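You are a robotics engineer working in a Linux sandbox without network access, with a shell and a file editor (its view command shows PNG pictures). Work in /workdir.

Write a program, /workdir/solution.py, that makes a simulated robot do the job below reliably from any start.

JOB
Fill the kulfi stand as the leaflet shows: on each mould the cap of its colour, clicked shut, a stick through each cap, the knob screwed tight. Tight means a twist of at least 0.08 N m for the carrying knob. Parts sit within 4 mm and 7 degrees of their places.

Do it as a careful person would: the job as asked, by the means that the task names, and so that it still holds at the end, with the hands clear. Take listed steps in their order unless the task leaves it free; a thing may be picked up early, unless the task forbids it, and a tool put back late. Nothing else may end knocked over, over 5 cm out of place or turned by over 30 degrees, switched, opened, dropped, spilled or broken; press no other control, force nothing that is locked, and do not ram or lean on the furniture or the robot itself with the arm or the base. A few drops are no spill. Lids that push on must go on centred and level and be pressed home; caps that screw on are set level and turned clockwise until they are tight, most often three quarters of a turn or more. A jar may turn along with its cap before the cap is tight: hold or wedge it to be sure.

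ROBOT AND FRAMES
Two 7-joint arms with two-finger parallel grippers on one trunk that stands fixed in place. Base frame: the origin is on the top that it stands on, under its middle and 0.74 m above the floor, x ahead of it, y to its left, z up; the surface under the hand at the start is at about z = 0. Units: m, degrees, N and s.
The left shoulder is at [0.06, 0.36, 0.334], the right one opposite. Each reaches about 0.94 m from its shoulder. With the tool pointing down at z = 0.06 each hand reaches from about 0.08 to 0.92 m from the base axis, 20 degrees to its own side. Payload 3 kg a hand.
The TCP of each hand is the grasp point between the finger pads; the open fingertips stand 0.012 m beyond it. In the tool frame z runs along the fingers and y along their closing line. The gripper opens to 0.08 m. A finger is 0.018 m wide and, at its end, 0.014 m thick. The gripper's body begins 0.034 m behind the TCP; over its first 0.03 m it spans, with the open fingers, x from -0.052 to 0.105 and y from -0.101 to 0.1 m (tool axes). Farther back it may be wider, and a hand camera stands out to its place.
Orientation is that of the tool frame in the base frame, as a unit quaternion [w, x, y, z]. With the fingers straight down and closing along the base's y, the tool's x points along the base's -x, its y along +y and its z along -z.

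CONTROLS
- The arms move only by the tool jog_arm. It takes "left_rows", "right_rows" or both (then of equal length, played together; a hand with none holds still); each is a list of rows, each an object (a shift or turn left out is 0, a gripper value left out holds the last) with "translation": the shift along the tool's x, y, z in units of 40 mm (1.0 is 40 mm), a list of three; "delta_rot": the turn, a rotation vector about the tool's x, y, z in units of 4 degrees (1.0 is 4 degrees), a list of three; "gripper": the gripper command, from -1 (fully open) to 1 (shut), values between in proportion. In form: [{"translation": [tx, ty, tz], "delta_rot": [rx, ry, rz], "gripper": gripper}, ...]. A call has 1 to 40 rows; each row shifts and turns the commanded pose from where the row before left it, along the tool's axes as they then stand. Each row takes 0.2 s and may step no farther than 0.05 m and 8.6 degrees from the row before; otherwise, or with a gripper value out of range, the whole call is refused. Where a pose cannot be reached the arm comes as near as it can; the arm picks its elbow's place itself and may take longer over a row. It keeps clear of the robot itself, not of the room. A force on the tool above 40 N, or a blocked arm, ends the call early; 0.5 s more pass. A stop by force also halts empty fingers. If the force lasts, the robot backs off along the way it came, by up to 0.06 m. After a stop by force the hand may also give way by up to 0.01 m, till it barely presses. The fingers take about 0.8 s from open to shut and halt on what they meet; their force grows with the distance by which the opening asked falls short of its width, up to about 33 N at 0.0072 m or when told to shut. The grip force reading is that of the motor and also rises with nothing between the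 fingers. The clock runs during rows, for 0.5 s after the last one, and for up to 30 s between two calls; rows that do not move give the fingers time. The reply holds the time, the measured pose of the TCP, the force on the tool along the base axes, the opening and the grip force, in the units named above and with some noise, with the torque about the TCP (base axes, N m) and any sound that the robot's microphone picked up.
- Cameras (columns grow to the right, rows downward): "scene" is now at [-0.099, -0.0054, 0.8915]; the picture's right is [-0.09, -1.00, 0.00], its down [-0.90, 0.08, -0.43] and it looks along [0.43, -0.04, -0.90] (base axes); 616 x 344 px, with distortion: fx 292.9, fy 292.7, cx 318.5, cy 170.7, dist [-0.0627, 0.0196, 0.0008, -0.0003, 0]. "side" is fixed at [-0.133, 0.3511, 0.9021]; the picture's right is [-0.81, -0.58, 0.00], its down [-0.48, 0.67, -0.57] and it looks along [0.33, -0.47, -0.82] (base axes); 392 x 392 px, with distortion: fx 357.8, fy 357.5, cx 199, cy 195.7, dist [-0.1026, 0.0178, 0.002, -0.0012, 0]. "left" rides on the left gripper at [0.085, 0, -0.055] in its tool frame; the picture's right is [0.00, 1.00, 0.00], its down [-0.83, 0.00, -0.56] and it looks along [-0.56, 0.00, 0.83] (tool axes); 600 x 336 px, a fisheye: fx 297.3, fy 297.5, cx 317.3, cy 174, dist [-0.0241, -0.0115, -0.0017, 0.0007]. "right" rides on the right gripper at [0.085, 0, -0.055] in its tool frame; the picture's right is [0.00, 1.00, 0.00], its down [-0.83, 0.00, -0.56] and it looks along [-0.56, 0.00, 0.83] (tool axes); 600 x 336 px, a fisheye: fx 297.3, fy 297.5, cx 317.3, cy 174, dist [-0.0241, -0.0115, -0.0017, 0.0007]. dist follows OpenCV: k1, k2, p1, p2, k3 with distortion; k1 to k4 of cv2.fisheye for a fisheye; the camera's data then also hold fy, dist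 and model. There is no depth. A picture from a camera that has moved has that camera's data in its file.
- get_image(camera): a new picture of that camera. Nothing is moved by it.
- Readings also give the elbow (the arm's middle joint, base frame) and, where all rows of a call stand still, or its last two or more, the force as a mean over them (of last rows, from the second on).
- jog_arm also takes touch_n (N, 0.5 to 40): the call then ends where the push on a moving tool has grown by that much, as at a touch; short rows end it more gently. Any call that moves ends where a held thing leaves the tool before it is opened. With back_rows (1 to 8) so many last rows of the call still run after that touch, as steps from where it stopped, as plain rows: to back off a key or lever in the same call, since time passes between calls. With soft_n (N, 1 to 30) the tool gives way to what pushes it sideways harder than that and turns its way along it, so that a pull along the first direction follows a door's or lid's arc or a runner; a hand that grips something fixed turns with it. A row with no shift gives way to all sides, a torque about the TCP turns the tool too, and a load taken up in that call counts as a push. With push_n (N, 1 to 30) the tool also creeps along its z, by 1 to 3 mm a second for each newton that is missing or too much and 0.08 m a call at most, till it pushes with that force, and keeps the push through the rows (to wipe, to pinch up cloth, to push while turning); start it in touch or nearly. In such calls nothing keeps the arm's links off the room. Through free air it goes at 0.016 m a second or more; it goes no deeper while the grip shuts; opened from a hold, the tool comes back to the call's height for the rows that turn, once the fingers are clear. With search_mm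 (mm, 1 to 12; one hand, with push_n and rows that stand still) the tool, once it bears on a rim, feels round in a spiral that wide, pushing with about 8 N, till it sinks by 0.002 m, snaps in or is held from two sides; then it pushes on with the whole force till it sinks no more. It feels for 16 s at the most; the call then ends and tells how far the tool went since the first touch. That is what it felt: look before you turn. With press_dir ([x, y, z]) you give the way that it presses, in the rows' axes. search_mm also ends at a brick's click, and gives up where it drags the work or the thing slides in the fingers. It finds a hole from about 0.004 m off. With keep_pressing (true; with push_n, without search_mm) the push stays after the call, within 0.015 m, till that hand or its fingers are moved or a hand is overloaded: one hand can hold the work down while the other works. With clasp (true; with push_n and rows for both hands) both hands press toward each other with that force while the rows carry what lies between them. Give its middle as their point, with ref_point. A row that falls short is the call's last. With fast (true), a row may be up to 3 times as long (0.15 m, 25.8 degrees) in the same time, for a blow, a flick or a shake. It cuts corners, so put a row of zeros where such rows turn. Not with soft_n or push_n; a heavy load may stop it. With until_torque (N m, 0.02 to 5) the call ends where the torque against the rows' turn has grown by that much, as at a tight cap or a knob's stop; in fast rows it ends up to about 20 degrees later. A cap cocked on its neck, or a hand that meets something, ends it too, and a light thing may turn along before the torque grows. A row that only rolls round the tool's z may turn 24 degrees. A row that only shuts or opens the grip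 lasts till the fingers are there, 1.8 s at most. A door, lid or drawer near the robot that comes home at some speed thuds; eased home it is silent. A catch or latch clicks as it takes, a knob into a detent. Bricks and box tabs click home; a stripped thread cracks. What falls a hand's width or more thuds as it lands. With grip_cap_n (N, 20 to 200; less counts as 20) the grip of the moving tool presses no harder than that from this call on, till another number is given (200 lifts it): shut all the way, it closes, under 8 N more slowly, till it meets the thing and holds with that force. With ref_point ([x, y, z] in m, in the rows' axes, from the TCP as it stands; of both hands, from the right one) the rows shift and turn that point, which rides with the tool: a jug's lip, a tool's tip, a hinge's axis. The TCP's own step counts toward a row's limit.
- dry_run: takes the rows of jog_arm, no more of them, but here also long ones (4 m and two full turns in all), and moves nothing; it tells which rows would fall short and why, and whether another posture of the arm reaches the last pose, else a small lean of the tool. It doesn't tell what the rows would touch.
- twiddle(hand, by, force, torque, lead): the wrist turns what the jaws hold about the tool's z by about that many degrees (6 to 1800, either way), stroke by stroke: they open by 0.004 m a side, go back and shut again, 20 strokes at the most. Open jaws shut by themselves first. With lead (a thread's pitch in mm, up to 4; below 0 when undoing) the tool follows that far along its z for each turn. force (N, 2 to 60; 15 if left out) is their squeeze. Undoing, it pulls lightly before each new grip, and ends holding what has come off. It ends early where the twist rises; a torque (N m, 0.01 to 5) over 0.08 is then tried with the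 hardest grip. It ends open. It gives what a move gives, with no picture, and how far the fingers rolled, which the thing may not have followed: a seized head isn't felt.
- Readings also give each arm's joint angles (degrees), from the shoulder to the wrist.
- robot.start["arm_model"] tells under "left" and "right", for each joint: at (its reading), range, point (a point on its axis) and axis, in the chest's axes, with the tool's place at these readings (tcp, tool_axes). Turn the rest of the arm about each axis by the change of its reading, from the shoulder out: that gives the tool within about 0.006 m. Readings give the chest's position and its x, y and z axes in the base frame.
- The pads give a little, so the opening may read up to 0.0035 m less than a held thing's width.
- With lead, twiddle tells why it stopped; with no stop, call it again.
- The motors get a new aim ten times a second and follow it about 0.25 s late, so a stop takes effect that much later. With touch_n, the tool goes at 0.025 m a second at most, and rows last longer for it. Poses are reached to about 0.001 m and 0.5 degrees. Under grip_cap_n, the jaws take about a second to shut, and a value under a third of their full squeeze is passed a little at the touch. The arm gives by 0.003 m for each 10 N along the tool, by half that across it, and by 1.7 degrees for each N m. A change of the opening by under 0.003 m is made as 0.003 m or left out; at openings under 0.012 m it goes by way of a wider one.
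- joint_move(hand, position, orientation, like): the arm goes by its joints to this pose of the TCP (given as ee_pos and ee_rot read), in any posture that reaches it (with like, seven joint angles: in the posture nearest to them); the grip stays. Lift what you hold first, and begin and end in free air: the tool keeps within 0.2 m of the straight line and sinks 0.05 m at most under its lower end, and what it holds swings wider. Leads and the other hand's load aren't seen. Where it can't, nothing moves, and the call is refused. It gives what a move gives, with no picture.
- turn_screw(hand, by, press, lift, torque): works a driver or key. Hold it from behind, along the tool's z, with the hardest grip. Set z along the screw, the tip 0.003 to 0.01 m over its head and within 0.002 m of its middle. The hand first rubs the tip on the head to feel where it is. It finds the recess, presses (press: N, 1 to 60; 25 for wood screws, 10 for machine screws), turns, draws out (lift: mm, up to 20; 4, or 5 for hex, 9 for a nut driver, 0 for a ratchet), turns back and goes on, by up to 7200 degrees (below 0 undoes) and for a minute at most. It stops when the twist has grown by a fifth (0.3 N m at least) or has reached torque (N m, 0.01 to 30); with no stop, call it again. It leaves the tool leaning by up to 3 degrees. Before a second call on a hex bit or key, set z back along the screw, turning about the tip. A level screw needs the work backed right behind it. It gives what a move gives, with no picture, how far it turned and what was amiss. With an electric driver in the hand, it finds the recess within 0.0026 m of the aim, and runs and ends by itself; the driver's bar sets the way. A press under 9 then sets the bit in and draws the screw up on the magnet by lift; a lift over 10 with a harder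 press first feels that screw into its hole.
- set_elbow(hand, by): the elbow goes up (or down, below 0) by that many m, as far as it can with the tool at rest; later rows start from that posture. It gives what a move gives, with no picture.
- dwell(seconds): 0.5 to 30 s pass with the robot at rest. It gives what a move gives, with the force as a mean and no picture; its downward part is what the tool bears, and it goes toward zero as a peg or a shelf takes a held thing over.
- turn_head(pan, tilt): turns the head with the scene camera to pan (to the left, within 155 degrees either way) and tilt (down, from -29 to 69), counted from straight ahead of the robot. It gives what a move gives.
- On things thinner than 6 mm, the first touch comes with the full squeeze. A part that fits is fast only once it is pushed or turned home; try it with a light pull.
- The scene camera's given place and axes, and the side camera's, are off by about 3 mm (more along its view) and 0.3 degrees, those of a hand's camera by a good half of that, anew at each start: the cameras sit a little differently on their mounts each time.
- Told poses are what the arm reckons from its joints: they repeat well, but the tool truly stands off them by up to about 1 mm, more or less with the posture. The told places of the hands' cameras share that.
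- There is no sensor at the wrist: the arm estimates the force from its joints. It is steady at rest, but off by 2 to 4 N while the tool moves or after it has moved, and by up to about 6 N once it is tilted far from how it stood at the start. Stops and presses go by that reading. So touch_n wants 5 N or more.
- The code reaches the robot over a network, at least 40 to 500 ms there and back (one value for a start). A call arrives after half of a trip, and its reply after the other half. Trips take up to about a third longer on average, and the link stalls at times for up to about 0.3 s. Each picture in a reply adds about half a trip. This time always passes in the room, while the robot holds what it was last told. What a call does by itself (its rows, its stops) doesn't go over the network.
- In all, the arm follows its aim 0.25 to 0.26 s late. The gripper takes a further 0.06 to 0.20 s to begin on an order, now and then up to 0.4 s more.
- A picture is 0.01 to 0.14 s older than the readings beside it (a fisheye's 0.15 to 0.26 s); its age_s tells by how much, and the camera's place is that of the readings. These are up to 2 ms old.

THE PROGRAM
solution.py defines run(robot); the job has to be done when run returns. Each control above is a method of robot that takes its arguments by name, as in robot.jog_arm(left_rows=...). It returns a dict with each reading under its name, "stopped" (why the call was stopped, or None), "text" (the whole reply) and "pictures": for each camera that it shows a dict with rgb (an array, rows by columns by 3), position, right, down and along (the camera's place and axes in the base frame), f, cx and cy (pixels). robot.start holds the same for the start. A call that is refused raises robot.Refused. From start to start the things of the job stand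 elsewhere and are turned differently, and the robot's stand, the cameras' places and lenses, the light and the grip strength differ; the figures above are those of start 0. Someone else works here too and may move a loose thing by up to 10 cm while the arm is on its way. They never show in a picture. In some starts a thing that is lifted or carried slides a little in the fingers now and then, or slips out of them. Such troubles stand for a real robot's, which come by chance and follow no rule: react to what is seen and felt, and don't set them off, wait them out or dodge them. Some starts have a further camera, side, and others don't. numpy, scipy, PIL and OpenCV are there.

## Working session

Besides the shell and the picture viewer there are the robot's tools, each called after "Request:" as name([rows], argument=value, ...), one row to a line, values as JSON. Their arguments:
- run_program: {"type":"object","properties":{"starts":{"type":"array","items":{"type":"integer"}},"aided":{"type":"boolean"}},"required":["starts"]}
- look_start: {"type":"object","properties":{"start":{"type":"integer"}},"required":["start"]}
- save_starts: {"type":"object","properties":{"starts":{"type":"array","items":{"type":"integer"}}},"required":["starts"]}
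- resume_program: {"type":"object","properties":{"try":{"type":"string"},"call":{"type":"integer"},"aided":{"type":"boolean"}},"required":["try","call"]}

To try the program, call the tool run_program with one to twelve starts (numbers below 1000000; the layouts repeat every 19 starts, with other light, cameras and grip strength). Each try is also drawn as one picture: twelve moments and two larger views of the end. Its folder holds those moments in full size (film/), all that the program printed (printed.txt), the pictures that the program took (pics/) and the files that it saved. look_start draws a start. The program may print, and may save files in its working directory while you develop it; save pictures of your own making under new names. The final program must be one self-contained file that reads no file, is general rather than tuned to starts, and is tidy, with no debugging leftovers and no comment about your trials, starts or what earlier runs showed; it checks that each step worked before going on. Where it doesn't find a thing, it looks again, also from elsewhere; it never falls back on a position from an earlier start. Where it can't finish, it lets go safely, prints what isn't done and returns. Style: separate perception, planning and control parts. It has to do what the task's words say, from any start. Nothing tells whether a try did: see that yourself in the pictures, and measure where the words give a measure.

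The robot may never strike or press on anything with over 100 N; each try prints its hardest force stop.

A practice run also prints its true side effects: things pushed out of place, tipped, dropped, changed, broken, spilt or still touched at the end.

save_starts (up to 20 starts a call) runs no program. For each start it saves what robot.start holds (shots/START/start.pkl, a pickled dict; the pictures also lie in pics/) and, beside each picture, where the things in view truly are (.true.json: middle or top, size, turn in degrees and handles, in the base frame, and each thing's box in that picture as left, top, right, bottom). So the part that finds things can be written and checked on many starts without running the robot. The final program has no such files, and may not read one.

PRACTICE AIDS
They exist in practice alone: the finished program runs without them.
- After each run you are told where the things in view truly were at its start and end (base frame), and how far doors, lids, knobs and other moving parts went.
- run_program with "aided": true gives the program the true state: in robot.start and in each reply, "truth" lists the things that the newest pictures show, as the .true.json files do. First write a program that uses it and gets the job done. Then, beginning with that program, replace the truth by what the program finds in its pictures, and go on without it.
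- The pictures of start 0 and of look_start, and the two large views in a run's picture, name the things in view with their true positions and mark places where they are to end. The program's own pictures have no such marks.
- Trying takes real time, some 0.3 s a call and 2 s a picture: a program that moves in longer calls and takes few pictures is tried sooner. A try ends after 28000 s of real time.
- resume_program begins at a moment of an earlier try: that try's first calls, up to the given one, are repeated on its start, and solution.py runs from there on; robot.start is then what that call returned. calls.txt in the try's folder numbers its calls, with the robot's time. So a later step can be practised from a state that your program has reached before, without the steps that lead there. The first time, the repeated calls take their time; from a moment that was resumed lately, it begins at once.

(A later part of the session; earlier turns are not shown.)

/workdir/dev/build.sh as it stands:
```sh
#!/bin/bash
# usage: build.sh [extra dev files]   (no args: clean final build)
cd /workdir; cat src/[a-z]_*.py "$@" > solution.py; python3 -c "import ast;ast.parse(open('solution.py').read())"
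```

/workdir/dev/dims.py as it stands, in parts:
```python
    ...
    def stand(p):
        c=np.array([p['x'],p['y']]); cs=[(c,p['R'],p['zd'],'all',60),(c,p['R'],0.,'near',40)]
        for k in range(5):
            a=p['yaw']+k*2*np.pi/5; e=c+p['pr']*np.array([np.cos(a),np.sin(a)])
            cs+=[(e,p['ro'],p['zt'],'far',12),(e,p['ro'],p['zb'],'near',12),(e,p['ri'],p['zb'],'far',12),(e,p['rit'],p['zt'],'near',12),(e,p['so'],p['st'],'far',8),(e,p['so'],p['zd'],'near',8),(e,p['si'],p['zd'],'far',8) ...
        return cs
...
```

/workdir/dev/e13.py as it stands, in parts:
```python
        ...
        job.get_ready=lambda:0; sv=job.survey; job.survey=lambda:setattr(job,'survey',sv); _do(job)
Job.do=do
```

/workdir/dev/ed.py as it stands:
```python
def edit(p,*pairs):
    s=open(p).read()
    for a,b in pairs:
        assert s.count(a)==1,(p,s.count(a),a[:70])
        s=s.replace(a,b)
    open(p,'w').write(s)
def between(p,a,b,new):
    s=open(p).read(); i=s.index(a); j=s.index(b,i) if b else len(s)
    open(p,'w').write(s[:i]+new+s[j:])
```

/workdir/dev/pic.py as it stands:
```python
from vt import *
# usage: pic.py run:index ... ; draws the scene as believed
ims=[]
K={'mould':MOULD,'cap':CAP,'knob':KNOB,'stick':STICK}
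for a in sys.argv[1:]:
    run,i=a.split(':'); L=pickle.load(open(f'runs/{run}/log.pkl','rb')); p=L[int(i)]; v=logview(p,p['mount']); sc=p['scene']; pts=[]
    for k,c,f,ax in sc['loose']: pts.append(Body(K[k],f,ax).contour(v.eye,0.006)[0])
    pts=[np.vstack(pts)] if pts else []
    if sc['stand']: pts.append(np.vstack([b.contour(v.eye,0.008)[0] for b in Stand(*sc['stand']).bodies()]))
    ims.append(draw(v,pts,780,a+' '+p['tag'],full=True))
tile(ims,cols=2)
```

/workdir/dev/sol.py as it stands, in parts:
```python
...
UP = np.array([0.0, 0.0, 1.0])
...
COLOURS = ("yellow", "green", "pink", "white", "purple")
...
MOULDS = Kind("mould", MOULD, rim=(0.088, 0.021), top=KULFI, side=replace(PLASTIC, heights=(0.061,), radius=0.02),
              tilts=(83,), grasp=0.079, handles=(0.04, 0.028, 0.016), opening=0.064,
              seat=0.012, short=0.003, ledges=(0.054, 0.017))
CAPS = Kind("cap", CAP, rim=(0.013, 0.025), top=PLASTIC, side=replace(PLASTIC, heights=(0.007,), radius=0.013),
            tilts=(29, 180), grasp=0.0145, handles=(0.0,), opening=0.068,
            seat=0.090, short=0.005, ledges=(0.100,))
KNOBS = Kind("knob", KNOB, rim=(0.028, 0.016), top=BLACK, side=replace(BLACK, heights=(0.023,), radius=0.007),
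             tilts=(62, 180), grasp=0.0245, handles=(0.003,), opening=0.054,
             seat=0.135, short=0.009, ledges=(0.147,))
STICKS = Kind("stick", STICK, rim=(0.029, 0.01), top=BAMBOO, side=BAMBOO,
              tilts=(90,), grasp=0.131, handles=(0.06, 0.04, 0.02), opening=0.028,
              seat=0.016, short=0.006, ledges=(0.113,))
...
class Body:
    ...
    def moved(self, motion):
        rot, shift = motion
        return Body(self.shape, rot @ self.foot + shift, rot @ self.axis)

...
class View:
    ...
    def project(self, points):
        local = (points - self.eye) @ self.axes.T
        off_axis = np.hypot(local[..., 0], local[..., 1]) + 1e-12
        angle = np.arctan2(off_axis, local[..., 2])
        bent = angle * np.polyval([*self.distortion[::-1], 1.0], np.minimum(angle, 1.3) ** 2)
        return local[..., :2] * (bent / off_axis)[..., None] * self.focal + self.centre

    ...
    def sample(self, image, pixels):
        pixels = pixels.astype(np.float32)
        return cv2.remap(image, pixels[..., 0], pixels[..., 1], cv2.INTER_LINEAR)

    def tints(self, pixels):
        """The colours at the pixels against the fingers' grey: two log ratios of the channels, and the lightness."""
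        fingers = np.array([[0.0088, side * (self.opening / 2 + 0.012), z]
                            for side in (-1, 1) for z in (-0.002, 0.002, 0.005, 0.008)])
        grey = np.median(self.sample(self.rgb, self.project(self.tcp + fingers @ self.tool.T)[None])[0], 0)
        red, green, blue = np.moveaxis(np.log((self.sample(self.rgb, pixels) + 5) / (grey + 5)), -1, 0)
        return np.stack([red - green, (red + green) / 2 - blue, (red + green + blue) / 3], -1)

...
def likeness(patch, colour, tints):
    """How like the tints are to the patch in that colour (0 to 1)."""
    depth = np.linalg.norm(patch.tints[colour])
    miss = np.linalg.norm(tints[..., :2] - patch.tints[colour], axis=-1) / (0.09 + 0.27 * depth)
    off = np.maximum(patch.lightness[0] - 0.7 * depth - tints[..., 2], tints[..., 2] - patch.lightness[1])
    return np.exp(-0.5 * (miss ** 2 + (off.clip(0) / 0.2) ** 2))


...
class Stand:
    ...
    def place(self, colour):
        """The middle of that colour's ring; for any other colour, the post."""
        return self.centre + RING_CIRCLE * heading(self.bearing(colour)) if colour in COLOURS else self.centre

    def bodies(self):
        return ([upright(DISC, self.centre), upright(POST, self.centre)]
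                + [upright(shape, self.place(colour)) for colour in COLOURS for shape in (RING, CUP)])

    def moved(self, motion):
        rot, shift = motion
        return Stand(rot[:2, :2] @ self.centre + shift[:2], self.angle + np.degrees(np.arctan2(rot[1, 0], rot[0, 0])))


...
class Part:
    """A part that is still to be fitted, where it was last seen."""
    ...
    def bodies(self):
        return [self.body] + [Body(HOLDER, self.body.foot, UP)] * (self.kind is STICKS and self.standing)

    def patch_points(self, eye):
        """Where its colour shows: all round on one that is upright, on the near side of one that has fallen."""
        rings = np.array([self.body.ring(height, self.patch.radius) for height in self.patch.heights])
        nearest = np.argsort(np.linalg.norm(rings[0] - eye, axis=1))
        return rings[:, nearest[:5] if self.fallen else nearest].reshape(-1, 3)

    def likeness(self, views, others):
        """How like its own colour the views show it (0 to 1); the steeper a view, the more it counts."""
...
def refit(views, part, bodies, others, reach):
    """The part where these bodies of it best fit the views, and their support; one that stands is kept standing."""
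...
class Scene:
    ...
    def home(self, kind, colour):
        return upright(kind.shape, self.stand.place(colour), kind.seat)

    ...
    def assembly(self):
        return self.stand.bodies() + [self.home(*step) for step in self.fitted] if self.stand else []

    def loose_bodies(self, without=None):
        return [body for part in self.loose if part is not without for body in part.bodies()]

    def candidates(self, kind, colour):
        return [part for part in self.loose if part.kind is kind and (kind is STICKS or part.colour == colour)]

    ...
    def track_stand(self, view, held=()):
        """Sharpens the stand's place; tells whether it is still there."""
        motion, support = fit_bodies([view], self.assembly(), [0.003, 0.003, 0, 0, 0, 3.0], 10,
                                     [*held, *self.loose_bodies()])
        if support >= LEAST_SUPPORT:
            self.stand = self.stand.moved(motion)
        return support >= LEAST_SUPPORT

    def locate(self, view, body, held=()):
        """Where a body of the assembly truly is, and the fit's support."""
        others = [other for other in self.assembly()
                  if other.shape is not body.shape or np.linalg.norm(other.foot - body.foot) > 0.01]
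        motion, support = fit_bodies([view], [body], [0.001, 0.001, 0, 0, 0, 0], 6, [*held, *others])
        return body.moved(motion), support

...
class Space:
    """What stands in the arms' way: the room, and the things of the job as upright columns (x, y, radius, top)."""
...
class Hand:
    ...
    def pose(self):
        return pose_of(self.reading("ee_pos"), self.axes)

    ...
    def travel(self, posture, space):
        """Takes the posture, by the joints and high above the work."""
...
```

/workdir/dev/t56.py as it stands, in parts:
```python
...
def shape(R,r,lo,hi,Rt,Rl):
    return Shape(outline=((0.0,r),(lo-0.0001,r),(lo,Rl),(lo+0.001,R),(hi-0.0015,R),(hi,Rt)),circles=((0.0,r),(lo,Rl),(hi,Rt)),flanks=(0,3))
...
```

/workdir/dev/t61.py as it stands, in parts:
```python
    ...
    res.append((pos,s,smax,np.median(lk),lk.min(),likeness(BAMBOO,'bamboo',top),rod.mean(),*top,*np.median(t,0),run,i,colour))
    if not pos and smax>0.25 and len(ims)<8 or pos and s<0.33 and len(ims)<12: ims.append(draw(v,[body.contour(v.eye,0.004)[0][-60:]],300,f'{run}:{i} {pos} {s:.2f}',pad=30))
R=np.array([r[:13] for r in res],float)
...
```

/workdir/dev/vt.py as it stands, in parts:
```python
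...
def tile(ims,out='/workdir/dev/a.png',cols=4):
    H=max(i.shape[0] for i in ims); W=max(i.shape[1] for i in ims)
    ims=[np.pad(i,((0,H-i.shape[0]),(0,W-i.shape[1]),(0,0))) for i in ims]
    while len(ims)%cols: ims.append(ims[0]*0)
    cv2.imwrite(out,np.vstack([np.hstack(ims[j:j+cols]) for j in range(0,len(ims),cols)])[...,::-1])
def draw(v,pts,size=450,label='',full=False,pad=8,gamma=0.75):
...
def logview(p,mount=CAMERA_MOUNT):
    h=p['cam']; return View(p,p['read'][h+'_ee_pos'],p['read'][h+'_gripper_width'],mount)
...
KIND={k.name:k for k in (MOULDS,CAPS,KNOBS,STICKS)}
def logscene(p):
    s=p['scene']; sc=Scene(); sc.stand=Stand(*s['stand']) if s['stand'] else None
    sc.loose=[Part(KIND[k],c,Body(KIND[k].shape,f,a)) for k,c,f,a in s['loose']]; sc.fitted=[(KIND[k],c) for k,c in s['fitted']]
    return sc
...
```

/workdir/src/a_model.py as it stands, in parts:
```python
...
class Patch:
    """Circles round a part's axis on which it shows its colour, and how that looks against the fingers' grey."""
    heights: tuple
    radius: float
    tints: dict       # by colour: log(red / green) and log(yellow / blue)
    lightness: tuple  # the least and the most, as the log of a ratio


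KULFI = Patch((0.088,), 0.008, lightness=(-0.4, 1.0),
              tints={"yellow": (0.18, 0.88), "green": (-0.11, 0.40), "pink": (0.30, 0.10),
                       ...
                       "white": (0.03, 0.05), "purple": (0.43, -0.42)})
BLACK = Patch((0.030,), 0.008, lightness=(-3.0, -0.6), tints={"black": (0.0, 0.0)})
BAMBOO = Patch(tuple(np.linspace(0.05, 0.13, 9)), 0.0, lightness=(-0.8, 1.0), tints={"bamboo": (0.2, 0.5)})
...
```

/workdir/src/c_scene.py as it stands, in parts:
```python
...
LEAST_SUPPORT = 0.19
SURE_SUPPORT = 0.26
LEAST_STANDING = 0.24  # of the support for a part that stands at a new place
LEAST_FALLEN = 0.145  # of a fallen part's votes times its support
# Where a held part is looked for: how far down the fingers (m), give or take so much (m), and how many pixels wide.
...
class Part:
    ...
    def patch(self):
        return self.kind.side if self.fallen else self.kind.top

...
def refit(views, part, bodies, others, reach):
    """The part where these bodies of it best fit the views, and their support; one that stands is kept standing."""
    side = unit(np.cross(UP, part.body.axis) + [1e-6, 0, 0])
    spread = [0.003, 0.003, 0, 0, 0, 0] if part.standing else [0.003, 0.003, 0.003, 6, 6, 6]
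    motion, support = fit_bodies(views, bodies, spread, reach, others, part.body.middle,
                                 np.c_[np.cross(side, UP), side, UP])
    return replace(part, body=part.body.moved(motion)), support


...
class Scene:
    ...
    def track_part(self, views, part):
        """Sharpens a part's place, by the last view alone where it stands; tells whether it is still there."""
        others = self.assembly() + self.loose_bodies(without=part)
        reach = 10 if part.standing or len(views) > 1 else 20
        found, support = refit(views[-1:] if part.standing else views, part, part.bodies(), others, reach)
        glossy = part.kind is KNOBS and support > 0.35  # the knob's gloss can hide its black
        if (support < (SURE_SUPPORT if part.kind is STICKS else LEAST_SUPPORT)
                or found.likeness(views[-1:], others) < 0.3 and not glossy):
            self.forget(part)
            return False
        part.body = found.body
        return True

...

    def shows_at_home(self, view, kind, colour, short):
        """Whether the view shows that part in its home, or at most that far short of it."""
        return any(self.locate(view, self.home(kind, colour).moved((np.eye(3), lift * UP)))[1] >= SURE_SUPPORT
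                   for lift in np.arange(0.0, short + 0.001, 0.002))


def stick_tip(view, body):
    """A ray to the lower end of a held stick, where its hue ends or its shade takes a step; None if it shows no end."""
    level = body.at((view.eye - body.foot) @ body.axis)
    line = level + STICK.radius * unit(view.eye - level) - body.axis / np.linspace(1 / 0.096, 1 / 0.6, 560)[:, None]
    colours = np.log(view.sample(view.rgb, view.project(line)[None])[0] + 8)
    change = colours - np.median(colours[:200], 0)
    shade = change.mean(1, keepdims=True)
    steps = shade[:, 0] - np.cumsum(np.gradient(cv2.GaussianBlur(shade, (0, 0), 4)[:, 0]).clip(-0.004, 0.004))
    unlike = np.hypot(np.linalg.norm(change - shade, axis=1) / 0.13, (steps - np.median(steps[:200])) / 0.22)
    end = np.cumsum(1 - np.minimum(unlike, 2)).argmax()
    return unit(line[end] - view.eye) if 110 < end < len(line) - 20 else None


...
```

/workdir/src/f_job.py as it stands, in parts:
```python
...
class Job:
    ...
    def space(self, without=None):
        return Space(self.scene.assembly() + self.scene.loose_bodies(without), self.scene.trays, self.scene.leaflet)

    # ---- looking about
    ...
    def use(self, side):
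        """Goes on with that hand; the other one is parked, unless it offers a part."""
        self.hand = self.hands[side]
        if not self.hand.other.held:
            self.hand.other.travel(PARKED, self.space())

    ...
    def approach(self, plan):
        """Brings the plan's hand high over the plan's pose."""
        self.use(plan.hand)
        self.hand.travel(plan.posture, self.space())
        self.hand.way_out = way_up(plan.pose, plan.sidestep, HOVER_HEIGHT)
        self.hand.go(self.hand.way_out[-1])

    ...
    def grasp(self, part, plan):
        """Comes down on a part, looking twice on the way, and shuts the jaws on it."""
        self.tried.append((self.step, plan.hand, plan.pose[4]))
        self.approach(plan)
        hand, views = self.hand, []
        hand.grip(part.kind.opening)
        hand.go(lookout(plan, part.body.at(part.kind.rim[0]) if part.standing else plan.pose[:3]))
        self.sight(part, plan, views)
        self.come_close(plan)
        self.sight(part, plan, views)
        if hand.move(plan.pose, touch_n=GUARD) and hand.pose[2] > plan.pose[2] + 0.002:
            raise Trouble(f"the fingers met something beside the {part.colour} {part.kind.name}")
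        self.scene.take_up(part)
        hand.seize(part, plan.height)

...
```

View /workdir/dev/a.png

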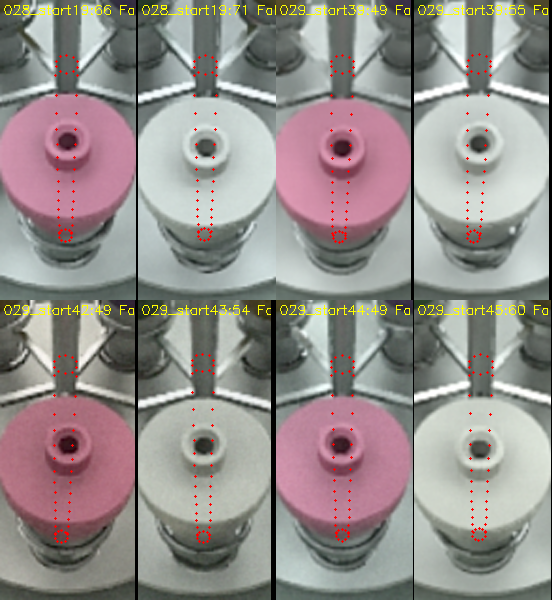

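```bash
cd /workdir; export OMP_NUM_THREADS=1 OPENBLAS_NUM_THREADS=1; cat > dev/t62.py <<'E'
from vt import *
D=pickle.load(open('dev/homes.pkl','rb'))
def there(p,place,name,z):
    return any(name in t['name'] and np.linalg.norm(np.array(t['centre'][:2])-place)<0.008 and abs(t['centre'][2]-z)<0.008 for t in p['read']['truth'])
import collections
res=collections.defaultdict(list)
for run,i,p in D:
    colour,kname=p['tag'].split()[0].split('-')
    sc=logscene(p); v=logview(p,p['mount']); kind=KIND[kname]
    for k in {'mould':[MOULDS,CAPS],'cap':[CAPS,STICKS],'stick':[STICKS],'knob':[KNOBS]}[kname]:
        sc=logscene(p)
        if k is not kind and (kind,colour) not in sc.fitted: 
            if 'finds' in p['tag']: continue
            sc.fitted.append((kind,colour))
        sc.fitted=[s for s in sc.fitted if s!=(k,colour)]
        sc.track_stand(v)
        pos='take_step' in p['tag'] if k is KNOBS else there(p,sc.stand.place(colour),k.name,{'mould':.056,'cap':.102,'stick':.086}[k.name])
        body,s=max((sc.locate(v,sc.home(k,colour).moved((np.eye(3),l*UP))) for l in np.arange(0,k.short+.001,.002)),key=lambda x:x[1])
        c='bamboo' if k is STICKS else colour
        lk=Part(k,c,body).likeness([v],sc.assembly())
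        wrong=max([Part(k,o,body).likeness([v],sc.assembly()) for o in k.top.tints if o!=c],default=0)
        res[k.name,pos].append((s,lk,wrong,s*lk,run,i,colour))
for k,r in sorted(res.items()):
    X=np.array([x[:4] for x in r]); print(k,len(X)); print(np.percentile(X,[0,5,50,95,100],axis=0).round(2).T)
    print('   ',[ (round(x[0],2),round(x[1],2),*x[4:]) for x in sorted(r,key=lambda x:x[1]*(1 if k[1] else -1))[:4]])
E
python3 dev/t62.py
```

```text
('cap', False) 99
[[0.12 0.15 0.21 0.24 0.25]
 [0.12 0.14 0.43 1.01 1.04]
 [0.11 0.12 0.19 0.31 0.33]
 [0.03 0.03 0.08 0.23 0.26]]
    [(np.float64(0.23), np.float64(1.04), '033_start4', 44, 'white'), (np.float64(0.21), np.float64(1.03), '033_start8', 41, 'white'), (np.float64(0.25), np.float64(1.03), '029_start46', 28, 'white'), (np.float64(0.24), np.float64(1.02), '029_start43', 29, 'white')]
('cap', True) 77
[[0.39 0.4  0.47 0.57 0.63]
 [0.07 0.7  1.   1.05 1.05]
 [0.05 0.05 0.14 0.24 1.02]
 [0.03 0.37 0.45 0.56 0.64]]
    [(np.float64(0.48), np.float64(0.07), '033_start11', 59, 'yellow'), (np.float64(0.52), np.float64(0.59), '029_start45', 45, 'yellow'), (np.float64(0.52), np.float64(0.68), '029_start19', 82, 'yellow'), (np.float64(0.54), np.float64(0.69), '028_start19', 53, 'yellow')]
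('knob', False) 2
[[0.14 0.14 0.15 0.15 0.15]
 [0.06 0.1  0.42 0.75 0.79]
 [0.   0.   0.   0.   0.  ]
 [0.01 0.01 0.06 0.11 0.11]]
    [(np.float64(0.14), np.float64(0.79), '033_start4', 106, 'black'), (np.float64(0.15), np.float64(0.06), '033_start11', 155, 'black')]
('knob', True) 16
[[0.41 0.44 0.49 0.54 0.56]
 [0.69 0.71 0.84 0.99 1.  ]
 [0.   0.   0.   0.   0.  ]
 [0.31 0.34 0.41 0.51 0.52]]
    [(np.float64(0.46), np.float64(0.69), '029_start43', 72, 'black'), (np.float64(0.51), np.float64(0.72), '029_start47', 71, 'black'), (np.float64(0.49), np.float64(0.74), '029_start39', 65, 'black'), (np.float64(0.47), np.float64(0.76), '029_start46', 63, 'black')]
('mould', False) 3
[[0.16 0.16 0.18 0.21 0.22]
 [0.17 0.18 0.28 0.46 0.48]
 [0.29 0.32 0.56 0.58 0.58]
 [0.03 0.03 0.06 0.08 0.08]]
    [(np.float64(0.16), np.float64(0.48), '033_start4', 37, 'white'), (np.float64(0.22), np.float64(0.28), '033_start11', 34, 'pink'), (np.float64(0.18), np.float64(0.17), '033_start6', 27, 'green')]
('mould', True) 85
[[0.3  0.36 0.49 0.59 0.66]
 [0.26 0.33 0.98 1.03 1.05]
 [0.15 0.22 0.42 0.53 0.54]
 [0.11 0.18 0.44 0.55 0.61]]
    [(np.float64(0.44), np.float64(0.26), '029_start38', 14, 'yellow'), (np.float64(0.43), np.float64(0.26), '028_start19', 12, 'yellow'), (np.float64(0.51), np.float64(0.28), '029_start45', 40, 'yellow'), (np.float64(0.55), np.float64(0.33), '033_start6', 26, 'yellow')]
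('stick', False) 104
[[0.12 0.15 0.21 0.3  0.36]
 [0.05 0.05 0.1  0.46 0.99]
 [0.   0.   0.   0.   0.  ]
 [0.01 0.01 0.02 0.13 0.22]]
    [(np.float64(0.21), np.float64(0.99), '029_start38', 39, 'yellow'), (np.float64(0.22), np.float64(0.99), '033_start4', 54, 'yellow'), (np.float64(0.22), np.float64(0.98), '029_start45', 45, 'yellow'), (np.float64(0.25), np.float64(0.8), '029_start40', 77, 'yellow')]
('stick', True) 76
[[0.36 0.39 0.48 0.61 0.71]
 [0.93 0.98 1.02 1.04 1.05]
 [0.   0.   0.   0.   0.  ]
 [0.36 0.4  0.49 0.62 0.73]]
    [(np.float64(0.57), np.float64(0.93), '029_start45', 85, 'pink'), (np.float64(0.5), np.float64(0.96), '033_start4', 129, 'white'), (np.float64(0.48), np.float64(0.96), '033_start11', 182, 'purple'), (np.float64(0.47), np.float64(0.98), '029_start40', 108, 'green')]
```

```bash
cd /workdir; export OMP_NUM_THREADS=1 OPENBLAS_NUM_THREADS=1; cat > dev/t63.py <<'E'
from vt import *
D=pickle.load(open('dev/homes.pkl','rb'))
ims=[]
for run,i,p in D:
    colour,kname=p['tag'].split()[0].split('-')
    if kname not in('mould','cap') or colour!='yellow' or 'finds' in p['tag']: continue
    sc=logscene(p); v=logview(p,p['mount']); kind=KIND[kname]
    part=Part(kind,colour,sc.home(kind,colour)); pts=part.patch_points(v.eye)
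    t=np.median(v.tints(v.project(pts)[None])[0],0); rgb=np.median(v.sample(v.rgb,v.project(pts)[None])[0],0)
    print(run,i,kname,t.round(2),rgb.round(),likeness(kind.top,colour,t).round(2))
    if kname=='mould' and len(ims)<8: ims.append(draw(v,[pts],250,f'{run}:{i}',pad=50))
tile(ims)
E
python3 dev/t63.py
```

```text
028_start19 12 mould [0.15 0.29 0.29] [211. 206. 165.] 0.21
028_start19 53 cap [0.23 0.84 0.12] [198. 178.  84.] 0.64
029_start19 42 mould [0.2 0.7 0.1] [168. 157.  81.] 0.86
029_start19 82 cap [0.23 0.84 0.11] [194. 174.  81.] 0.64
029_start38 14 mould [0.15 0.29 0.36] [168. 156. 124.] 0.21
029_start38 39 cap [0.22 0.85 0.08] [191. 169.  78.] 0.65
029_start39 12 mould [0.17 0.37 0.31] [200. 193. 141.] 0.31
029_start39 38 cap [0.24 0.94 0.06] [204. 179.  77.] 0.77
029_start40 12 mould [0.18 0.45 0.21] [170. 158. 110.] 0.43
029_start40 77 cap [0.24 0.92 0.13] [209. 182.  78.] 0.75
029_start41 12 mould [0.19 0.43 0.28] [189. 182. 124.] 0.4
029_start41 38 cap [0.25 0.93 0.05] [153. 148.  67.] 0.76
029_start42 12 mould [0.18 0.53 0.17] [197. 170.  97.] 0.58
029_start42 38 cap [ 0.23  1.08 -0.13] [183. 150.  51.] 0.92
029_start43 13 mould [0.17 0.43 0.27] [196. 173. 112.] 0.41
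029_start43 39 cap [ 0.23  1.01 -0.07] [184. 157.  59.] 0.86
029_start44 12 mould [0.16 0.35 0.28] [203. 186. 134.] 0.28
029_start44 39 cap [ 0.22  0.92 -0.01] [188. 169.  72.] 0.75
029_start45 40 mould [0.15 0.31 0.37] [199. 201. 160.] 0.23
029_start45 45 cap [0.22 0.78 0.11] [173. 161.  82.] 0.55
029_start46 12 mould [0.17 0.4  0.15] [160. 159. 119.] 0.35
029_start46 38 cap [ 0.23  0.95 -0.07] [189. 165.  69.] 0.79
029_start47 12 mould [0.18 0.52 0.24] [179. 167. 103.] 0.56
029_start47 37 cap [ 0.24  1.04 -0.1 ] [191. 163.  63.] 0.89
029_start48 13 mould [0.17 0.42 0.38] [174. 160. 107.] 0.38
029_start48 39 cap [ 0.22  0.9  -0.09] [224. 196.  82.] 0.72
033_start11 27 mould [0.18 0.36 0.28] [189. 173. 129.] 0.3
033_start11 59 cap [0.53 0.07 0.18] [202. 127. 155.] 0.02
033_start4 26 mould [0.19 0.54 0.28] [182. 168. 103.] 0.59
033_start4 54 cap [ 0.23  1.08 -0.07] [201. 173.  62.] 0.92
033_start6 26 mould [0.17 0.35 0.27] [186. 179. 136.] 0.28
033_start6 56 cap [0.22 0.9  0.02] [200. 185.  85.] 0.72
033_start8 26 mould [0.16 0.4  0.27] [178. 165. 109.] 0.35
033_start8 52 cap [ 0.23  0.95 -0.06] [189. 159.  67.] 0.79
```

View /workdir/dev/a.png

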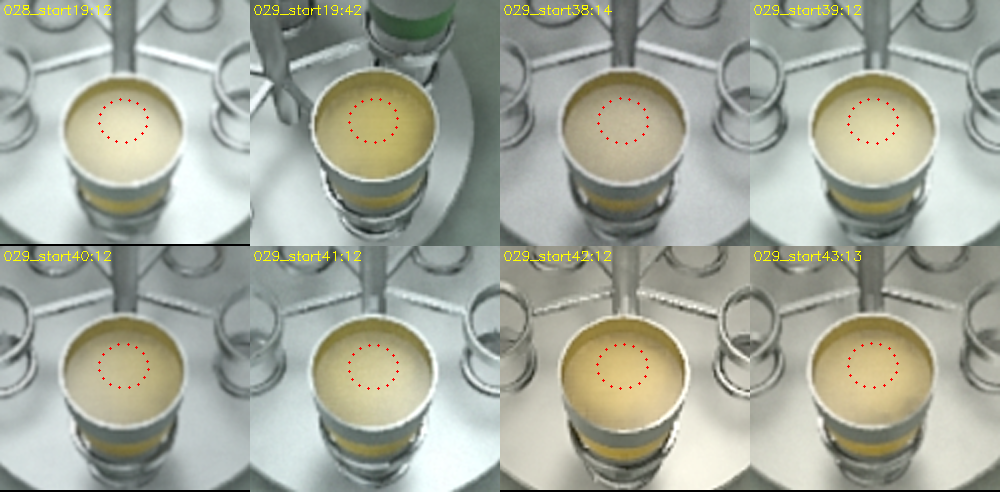

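```bash
cd /workdir; export OMP_NUM_THREADS=1 OPENBLAS_NUM_THREADS=1; cat > dev/t64.py <<'E'
from vt import *
import os,collections
res=collections.defaultdict(list)
for d in sorted(glob.glob('runs/02[89]*')+glob.glob('runs/03*')):
    if not os.path.exists(d+'/log.pkl'): continue
    L=pickle.load(open(d+'/log.pkl','rb'))
    for i,p in enumerate(L):
        if 'sight' not in p['tag'] or 'scene' not in p or 'fitted' not in p['scene'] or p['tag'].startswith('drop'): continue
        colour,kname=p['tag'].split()[0].split('-')
        sc=logscene(p); v=logview(p,p['mount']); kind=KIND[kname]
        c=[q for q in sc.candidates(kind,colour) if q.standing]
        if not c: continue
        part=min(c,key=lambda q:np.linalg.norm((q.body.foot-v.tcp)[:2]))
        if np.linalg.norm((part.body.foot-v.tcp)[:2])>0.09: continue
        others=sc.assembly()+sc.loose_bodies(part)
        f,s=refit([v],part,part.bodies(),others,10)
        name={'stick':'stick','knob':'','mould':dict(zip(COLOURS,'mango pista rose malai jamun'.split())).get(colour,'')+' mould','cap':colour+' mould cap'}[kname]
        ok=kname=='knob' or any(name in t['name'] and np.linalg.norm(np.array(t['centre'][:2])-f.body.foot[:2])<0.005 for t in p['read'].get('truth',[]))
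        res[kname,ok].append((s,f.likeness([v],others),d[5:],i,colour))
for k,r in sorted(res.items()):
    X=np.array([x[:2] for x in r]); print(k,len(X)); print(np.percentile(X,[0,1,5,50,95,100],axis=0).round(2).T)
    print('   ',[ (round(float(x[0]),2),round(float(x[1]),2),*x[2:]) for x in sorted(r,key=lambda x:x[1]*(1 if k[1] else -1))[:5]])
E
python3 dev/t64.py
```

```text
('cap', False) 9
[[0.02 0.02 0.02 0.26 0.29 0.29]
 [0.06 0.06 0.06 0.74 0.79 0.8 ]]
    [(0.28, 0.8, '029_start38', 116, 'purple'), (0.28, 0.78, '029_start38', 65, 'purple'), (0.28, 0.78, '029_start38', 147, 'purple'), (0.29, 0.76, '029_start38', 131, 'purple'), (0.26, 0.74, '029_start38', 101, 'purple')]
('cap', True) 246
[[0.27 0.3  0.33 0.53 0.69 0.8 ]
 [0.05 0.53 0.69 0.98 1.04 1.05]]
    [(0.33, 0.05, '033_start11', 60, 'green'), (0.36, 0.48, '029_start38', 124, 'white'), (0.29, 0.48, '029_start38', 139, 'white'), (0.32, 0.58, '033_start8', 49, 'yellow'), (0.36, 0.6, '029_start19', 79, 'yellow')]
('knob', True) 57
[[0.08 0.11 0.19 0.53 0.67 0.69]
 [0.05 0.06 0.16 0.94 1.04 1.05]]
    [(0.08, 0.05, '029_start41', 61, 'black'), (0.22, 0.07, '029_start38', 154, 'black'), (0.54, 0.14, '029_start38', 161, 'black'), (0.56, 0.16, '028_start19', 80, 'black'), (0.5, 0.29, '029_start41', 60, 'black')]
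('mould', False) 1
[[0.05 0.05 0.05 0.05 0.05 0.05]
 [0.46 0.46 0.46 0.46 0.46 0.46]]
    [(0.05, 0.46, '030_start25', 10, 'white')]
('mould', True) 230
[[0.29 0.31 0.35 0.49 0.61 0.67]
 [0.53 0.61 0.85 1.03 1.05 1.05]]
    [(0.58, 0.53, '029_start48', 8, 'yellow'), (0.45, 0.59, '030_start31', 8, 'green'), (0.57, 0.6, '030_start24', 12, 'yellow'), (0.56, 0.66, '030_start20', 8, 'yellow'), (0.51, 0.66, '029_start40', 8, 'yellow')]
('stick', False) 2
[[0.25 0.25 0.25 0.27 0.29 0.29]
 [1.04 1.04 1.04 1.05 1.05 1.05]]
    [(0.25, 1.05, '029_start38', 172, 'green'), (0.29, 1.04, '029_start38', 171, 'green')]
('stick', True) 196
[[0.32 0.4  0.45 0.55 0.64 0.71]
 [0.9  0.93 0.97 1.03 1.05 1.05]]
    [(0.45, 0.9, '029_start45', 87, 'white'), (0.41, 0.91, '030_start38', 23, 'pink'), (0.58, 0.93, '029_start42', 81, 'white'), (0.52, 0.93, '029_start45', 86, 'white'), (0.54, 0.94, '029_start44', 76, 'pink')]
```

```bash
cd /workdir; cat > /tmp/e.py <<'E'
import sys; sys.path.insert(0,'dev')
from ed import *
edit('src/a_model.py',
('''    lightness: tuple  # the least and the most, as the log of a ratio
''','''    lightness: tuple  # the least and the most, as the log of a ratio
    glossy: bool = False  # whether a lamp's gloss can hide the colour
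'''),
('KULFI = Patch((0.088,), 0.008, lightness=(-0.4, 1.0),','KULFI = Patch((0.088,), 0.008, lightness=(-0.4, 1.0), glossy=True,'),
('BLACK = Patch((0.030,), 0.008, lightness=(-3.0, -0.6), tints','BLACK = Patch((0.030,), 0.008, lightness=(-3.0, -0.6), glossy=True, tints'))
edit('src/c_scene.py',
('SURE_SUPPORT = 0.26\n','SURE_SUPPORT = 0.26\nLEAST_LIKENESS = 0.3\n'),
('''        glossy = part.kind is KNOBS and support > 0.35  # the knob's gloss can hide its black
        if (support < (SURE_SUPPORT if part.kind is STICKS else LEAST_SUPPORT)
                or found.likeness(views[-1:], others) < 0.3 and not glossy):
''','''        coloured = part.patch.glossy and support > 0.35 or found.likeness(views[-1:], others) >= LEAST_LIKENESS
        if support < (SURE_SUPPORT if part.kind is STICKS else LEAST_SUPPORT) or not coloured:
'''))
between('src/c_scene.py','    def shows_at_home','\n\ndef stick_tip','''    def shows_at_home(self, view, kind, colour, short):
        """Whether the view shows that part in its home, or at most that far short of it."""
        body, support = max((self.locate(view, self.home(kind, colour).moved((np.eye(3), lift * UP)))
                             for lift in np.arange(0.0, short + 0.001, 0.002)), key=lambda fit: fit[1])
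        if kind.top.glossy:
            return support >= SURE_SUPPORT
        part = Part(kind, "bamboo" if kind is STICKS else colour, body)
        return support >= SURE_SUPPORT + 0.04 and part.likeness([view], self.assembly()) >= LEAST_LIKENESS
''')
E
python3 /tmp/e.py; dev/seg.sh 033_start6 812 836 260; python3 dev/pic.py 033_start6:136 033_start6:137
```

```text
812 t1595.7 r j3 [0.4434 0.0455 0.2202] [-152.7 0.6] F[-1.6 -0.7 4.1] w0.0278 q[40,10,6,124,-2,46,-159] 
 picture 134 white-stick check_home<take_step
 truth: stick [0.47, -0.283, 0.012] tilt 86
 fit track_stand n26 r10 support 0.38 foot [0.3875 0.0164 0. ] moved [-0.5 -0.6 0. ] turn [0. 0. 0.1]
 fit locate n1 r6 support 0.50 foot [0.4429 0.0451 0.016 ] moved [-1.4 -0.7 0. ] turn [0. 0. 0.]
== purple-stick
815 t1600.0 r j3 [0.4434 0.0447 0.3099] [-152.8 0.6] F[-0.3 1.2 0.5] w0.0278 q[40,3,7,119,-1,58,-160] 
816 t1601.1 r joi [0.3765 0.0792 0.3099] [-130.1 0.1] F[1.6 0. 3.9] w0.0278 q[43,0,12,122,0,58,-175] 11.8 
817 t1602.3 r j3 [0.3771 0.0795 0.2323] [-130.3 0.1] F[ 0.3 -0.2 2.5] w0.0278 q[42,6,12,127,-2,47,-174] 
818 t1603.2 r j1 [0.377 0.079 0.2318] [-130.3 0.1] F[ 0.3 -0.1 2.9] w0.0278 q[42,6,12,127,-2,47,-174] 
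 picture 135 purple-stick check_home<finds_at_home
 truth: stick [0.47, -0.283, 0.012] tilt 86
 fit track_stand n27 r10 support 0.38 foot [0.3879 0.0169 0. ] moved [0.4 0.5 0. ] turn [ 0. 0. -0.2]
 fit locate n1 r6 support 0.19 foot [0.3788 0.0781 0.016 ] moved [ 1.2 -1.9 0. ] turn [0. 0. 0.]
 fit locate n1 r6 support 0.21 foot [0.3796 0.079 0.018 ] moved [ 2. -1. 0.] turn [0. 0. 0.]
 fit locate n1 r6 support 0.16 foot [0.3766 0.0809 0.02 ] moved [-1. 0.9 0. ] turn [0. 0. 0.]
 fit locate n1 r6 support 0.19 foot [0.3789 0.0782 0.022 ] moved [ 1.3 -1.9 0. ] turn [0. 0. 0.]
821 t1606.4 r j3 [0.3761 0.0787 0.3098] [-130.3 0.1] F[1.7 1.2 1.1] w0.0278 q[42,0,12,122,0,58,-175] 
822 t1612.2 r joi [ 0.4595 -0.2778 0.31 ] [-25.5 -0.1] F[-0.1 0. 1.7] w0.0278 q[11,-23,1,146,0,57,37] 0.7 
823 t1613.4 r j3 [ 0.46 -0.2777 0.2201] [-25.5 -0.1] F[-0.6 -0.6 2.5] w0.0278 q[11,-14,1,152,0,41,37] 
824 t1614.2 r j1 [ 0.4599 -0.2777 0.2199] [-25.5 -0.1] F[-0.7 -0.7 2.6] w0.0278 q[11,-14,1,152,0,41,37] 
825 t1615.0 r j1 [ 0.4599 -0.2777 0.2199] [-25.5 -0.1] F[-0.7 -0.7 2.6] w0.0278 q[11,-14,1,152,0,41,37] 
 picture 136 purple-stick sight<grasp
 truth: stick [0.47, -0.283, 0.012] tilt 86
 fit track_part n1 r20 support 0.56 foot [ 0.4079 -0.2521 0.0014] moved [ 2. 0.6 -4.8] turn [ 0. -1.8 -0.8]
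828 t1623.5 r j6 ouch_n=7.0 [ 0.4615 -0.2786 0.0557] [-26.5 -0.1] F[-1.9 0.5 2.5] w0.0278 q[10,14,1,153,-1,12,39] 
 picture 137 purple-stick sight<grasp
 truth: stick [0.47, -0.283, 0.012] tilt 86
 fit track_part n1 r10 support 0.68 foot [ 0.4086 -0.2527 -0.0011] moved [ 0.8 -0.2 -2.5] turn [-0. -1.7 0.2]
831 t1626.2 r j2 ouch_n=7.0 [ 0.461 -0.2785 0.0463] [-26.5 -0. ] F[0.3 0.5 2.2] w0.0278 q[11,16,1,153,-1,11,39] ["TOUCH
!! the fingers met something beside the bamboo stick
832 t1628.0 r j6 [ 0.4608 -0.279 0.2202] [-26.5 -0.1] F[0.7 0.7 3.3] w0.0278 q[10,-14,1,152,0,41,38] 
833 t1629.3 r j3 [ 0.4609 -0.2796 0.3101] [-26.5 -0.1] F[1.5 0.9 0.3] w0.0278 q[10,-23,1,146,1,57,37] 
834 t1631.3 r joi [ 0.4196 -0.0297 0.3801] [-0. 28.8] F[ 0.5 -1.8 2.9] w0.0278 q[24,2,12,107,16,94,34] 10.8 
 truth: stick [0.47, -0.283, 0.012] tilt 86
```

View /workdir/dev/a.png

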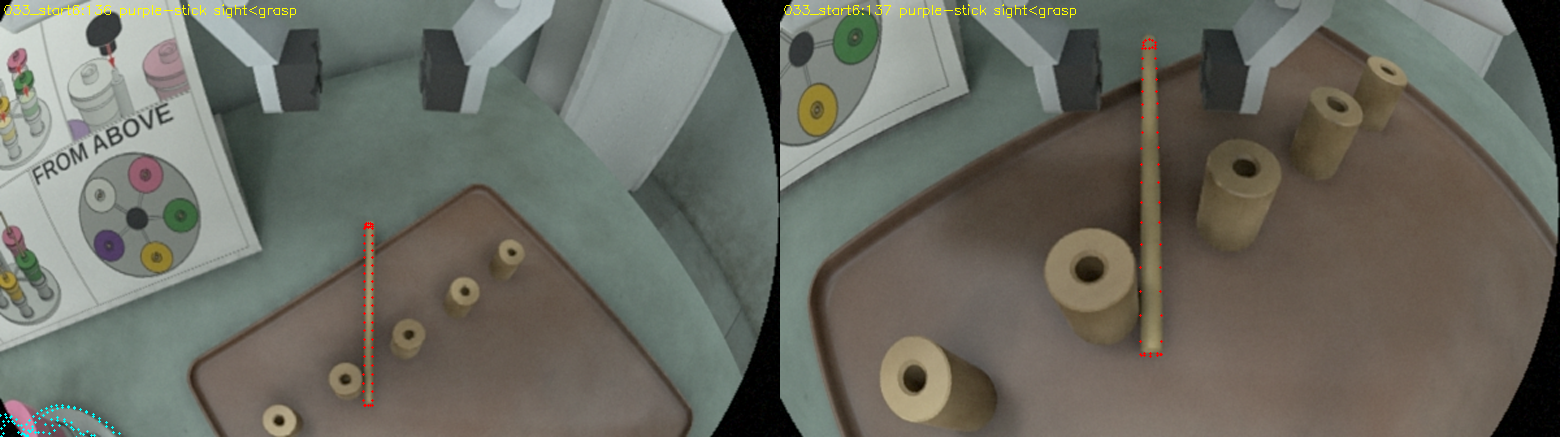

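```bash
cd /workdir; cat > /tmp/e.py <<'E'
import sys; sys.path.insert(0,'dev')
from ed import *
edit('src/f_job.py',
('''        return Space(self.scene.assembly() + self.scene.loose_bodies(without), self.scene.trays, self.scene.leaflet)
''','''        scene = self.scene
        return Space(scene.assembly() + scene.loose_bodies(without) + scene.empty_holders, scene.trays, scene.leaflet)
'''),
('''        self.use(plan.hand)
        self.hand.travel(plan.posture''','''        self.tried.append((self.step, plan.hand, plan.pose[4]))
        self.use(plan.hand)
        self.hand.travel(plan.posture'''),
('''        self.tried.append((self.step, plan.hand, plan.pose[4]))
        self.approach(plan)
''','''        self.approach(plan)
'''))
edit('src/c_scene.py',
('''    spread = [0.003, 0.003, 0, 0, 0, 0] if part.standing else [0.003, 0.003, 0.003, 6, 6, 6]
''','''    rise = 0.15 * part.body.shape.radius if part.fallen else 0.003
    spread = [0.003, 0.003, 0, 0, 0, 0] if part.standing else [0.003, 0.003, rise, 6, 6, 6]
'''))
E
python3 /tmp/e.py; grep -n "force" runs/033_start6/trace.txt | grep -v "changed" | cut -c1-420 | head; grep -n -i "force\|N " runs/033_start6/calls.txt | head -5; ls runs/033_start6
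```

```text
963:667 t1279.5 l twi by=900 force=20 torque=0.15 lead=1.0 [0.3873 0.0159 0.1617] [143.7   0.3] F[-1.7 -1.6  0. ] w0.0494 q[13,5,33,142,-6,34,-165]  ['fingers rolled: 900.0','strokes: 6']
964:668 t1345.3 l twi by=900 force=20 torque=0.15 lead=1.0 [0.3872 0.016  0.1592] [143.7  -0.1] F[-1.5 -2.5 -1.2] w0.0503 q[12,6,34,142,-5,33,-167]  ['fingers rolled: 900.0','strokes: 6']
965:669 t1384.8 l twi by=900 force=20 torque=0.15 lead=1.0 [0.3877 0.0161 0.158 ] [-171.4   -0.4] F[-2.  -1.  -0.4] w0.0494 q[15,6,31,142,-5,34,-122]  ['fingers rolled: 332.0','strokes: 4','stopped: the twist at the wrist rose to the torque asked for']
1301:907 t1760.0 r jog t_rows=2 ouch_n=7.0 [ 0.4573 -0.2765  0.0461] [-26.7  -0.1] F[0.6 1.1 1.9] w0.0278 q[11,16,1,154,-1,11,39]  ['stops so far: 1,the hardest at 42 N','stopped in row 1 (right hand): the force on the tool passed its limit at 42 N (the readings are from after the stop); the commanded pose is now the measured one']
calls.txt
end_truth.pkl
err.npy
film
film.png
log.pkl
pics
printed.txt
solution.py
trace.txt
```

```bash
cd /workdir; export OMP_NUM_THREADS=1 OPENBLAS_NUM_THREADS=1; cat > dev/cfg.py <<'E'

import os
START=int(os.getcwd().split('start')[-1])
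DROPS={6:[(STICKS,1)],8:[(STICKS,1),(STICKS,0)],11:[(STICKS,0),(STICKS,1)]}.get(START,[]); ONLY=None
E
cat > dev/t65.py <<'E'
from vt import *
D=pickle.load(open('dev/homes.pkl','rb'))
def there(p,place,name,z):
    return any(name in t['name'] and np.linalg.norm(np.array(t['centre'][:2])-place)<0.008 and abs(t['centre'][2]-z)<0.008 for t in p['read']['truth'])
import collections
res=collections.Counter()
for run,i,p in D:
    colour,kname=p['tag'].split()[0].split('-')
    v=logview(p,p['mount']); kind=KIND[kname]
    for k in {'mould':[MOULDS,CAPS],'cap':[CAPS,STICKS],'stick':[STICKS],'knob':[KNOBS]}[kname]:
        sc=logscene(p)
        if k is not kind and (kind,colour) not in sc.fitted: 
            if 'finds' in p['tag']: continue
            sc.fitted.append((kind,colour))
        sc.fitted=[s for s in sc.fitted if s!=(k,colour)]
        sc.track_stand(v)
        pos='take_step' in p['tag'] if k is KNOBS else there(p,sc.stand.place(colour),k.name,{'mould':.056,'cap':.102,'stick':.086}[k.name])
        r=bool(sc.shows_at_home(v,k,colour,0 if 'finds' not in p['tag'] and k is kind else k.short))
        res[k.name,pos,r]+=1
        if r!=pos: print(run,i,k.name,colour,pos,r)
print(res)
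E
python3 dev/t65.py; dev/build.sh dev/harness.py dev/cfg.py dev/e13.py
```

```text
029_start48 39 stick yellow False True
033_start11 59 cap yellow True False
Counter({('stick', False, False): 103, ('cap', False, False): 99, ('mould', True, True): 85, ('cap', True, True): 76, ('stick', True, True): 76, ('knob', True, True): 16, ('mould', False, False): 3, ('knob', False, False): 2, ('stick', False, True): 1, ('cap', True, False): 1})
```

```bash
cd /workdir; export OMP_NUM_THREADS=1 OPENBLAS_NUM_THREADS=1; cat > /tmp/e.py <<'E'
import sys; sys.path.insert(0,'dev')
from ed import *
edit('src/c_scene.py',
('''        return support >= SURE_SUPPORT + 0.04 and part.likeness([view], self.assembly()) >= LEAST_LIKENESS
''','''        return support * np.sqrt(part.likeness([view], self.assembly())) >= LEAST_AT_HOME
'''),
('LEAST_LIKENESS = 0.3\n','LEAST_LIKENESS = 0.3\nLEAST_AT_HOME = 0.29  # of a fitted part\'s support times the root of its likeness\n'))
E
python3 /tmp/e.py; python3 dev/t65.py; dev/build.sh dev/harness.py dev/cfg.py dev/e13.py
```

```text
033_start11 59 cap yellow True False
Counter({('stick', False, False): 104, ('cap', False, False): 99, ('mould', True, True): 85, ('cap', True, True): 76, ('stick', True, True): 76, ('knob', True, True): 16, ('mould', False, False): 3, ('knob', False, False): 2, ('cap', True, False): 1})
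```

```bash
cd /workdir; sed -i 's/^Job.do=do$/if DROPS: Job.do=do/' dev/e13.py; tail -2 dev/e13.py; dev/build.sh dev/harness.py dev/cfg.py dev/e13.py
```

```text
        job.get_ready=lambda:0; sv=job.survey; job.survey=lambda:setattr(job,'survey',sv); _do(job)
if DROPS: Job.do=do
```

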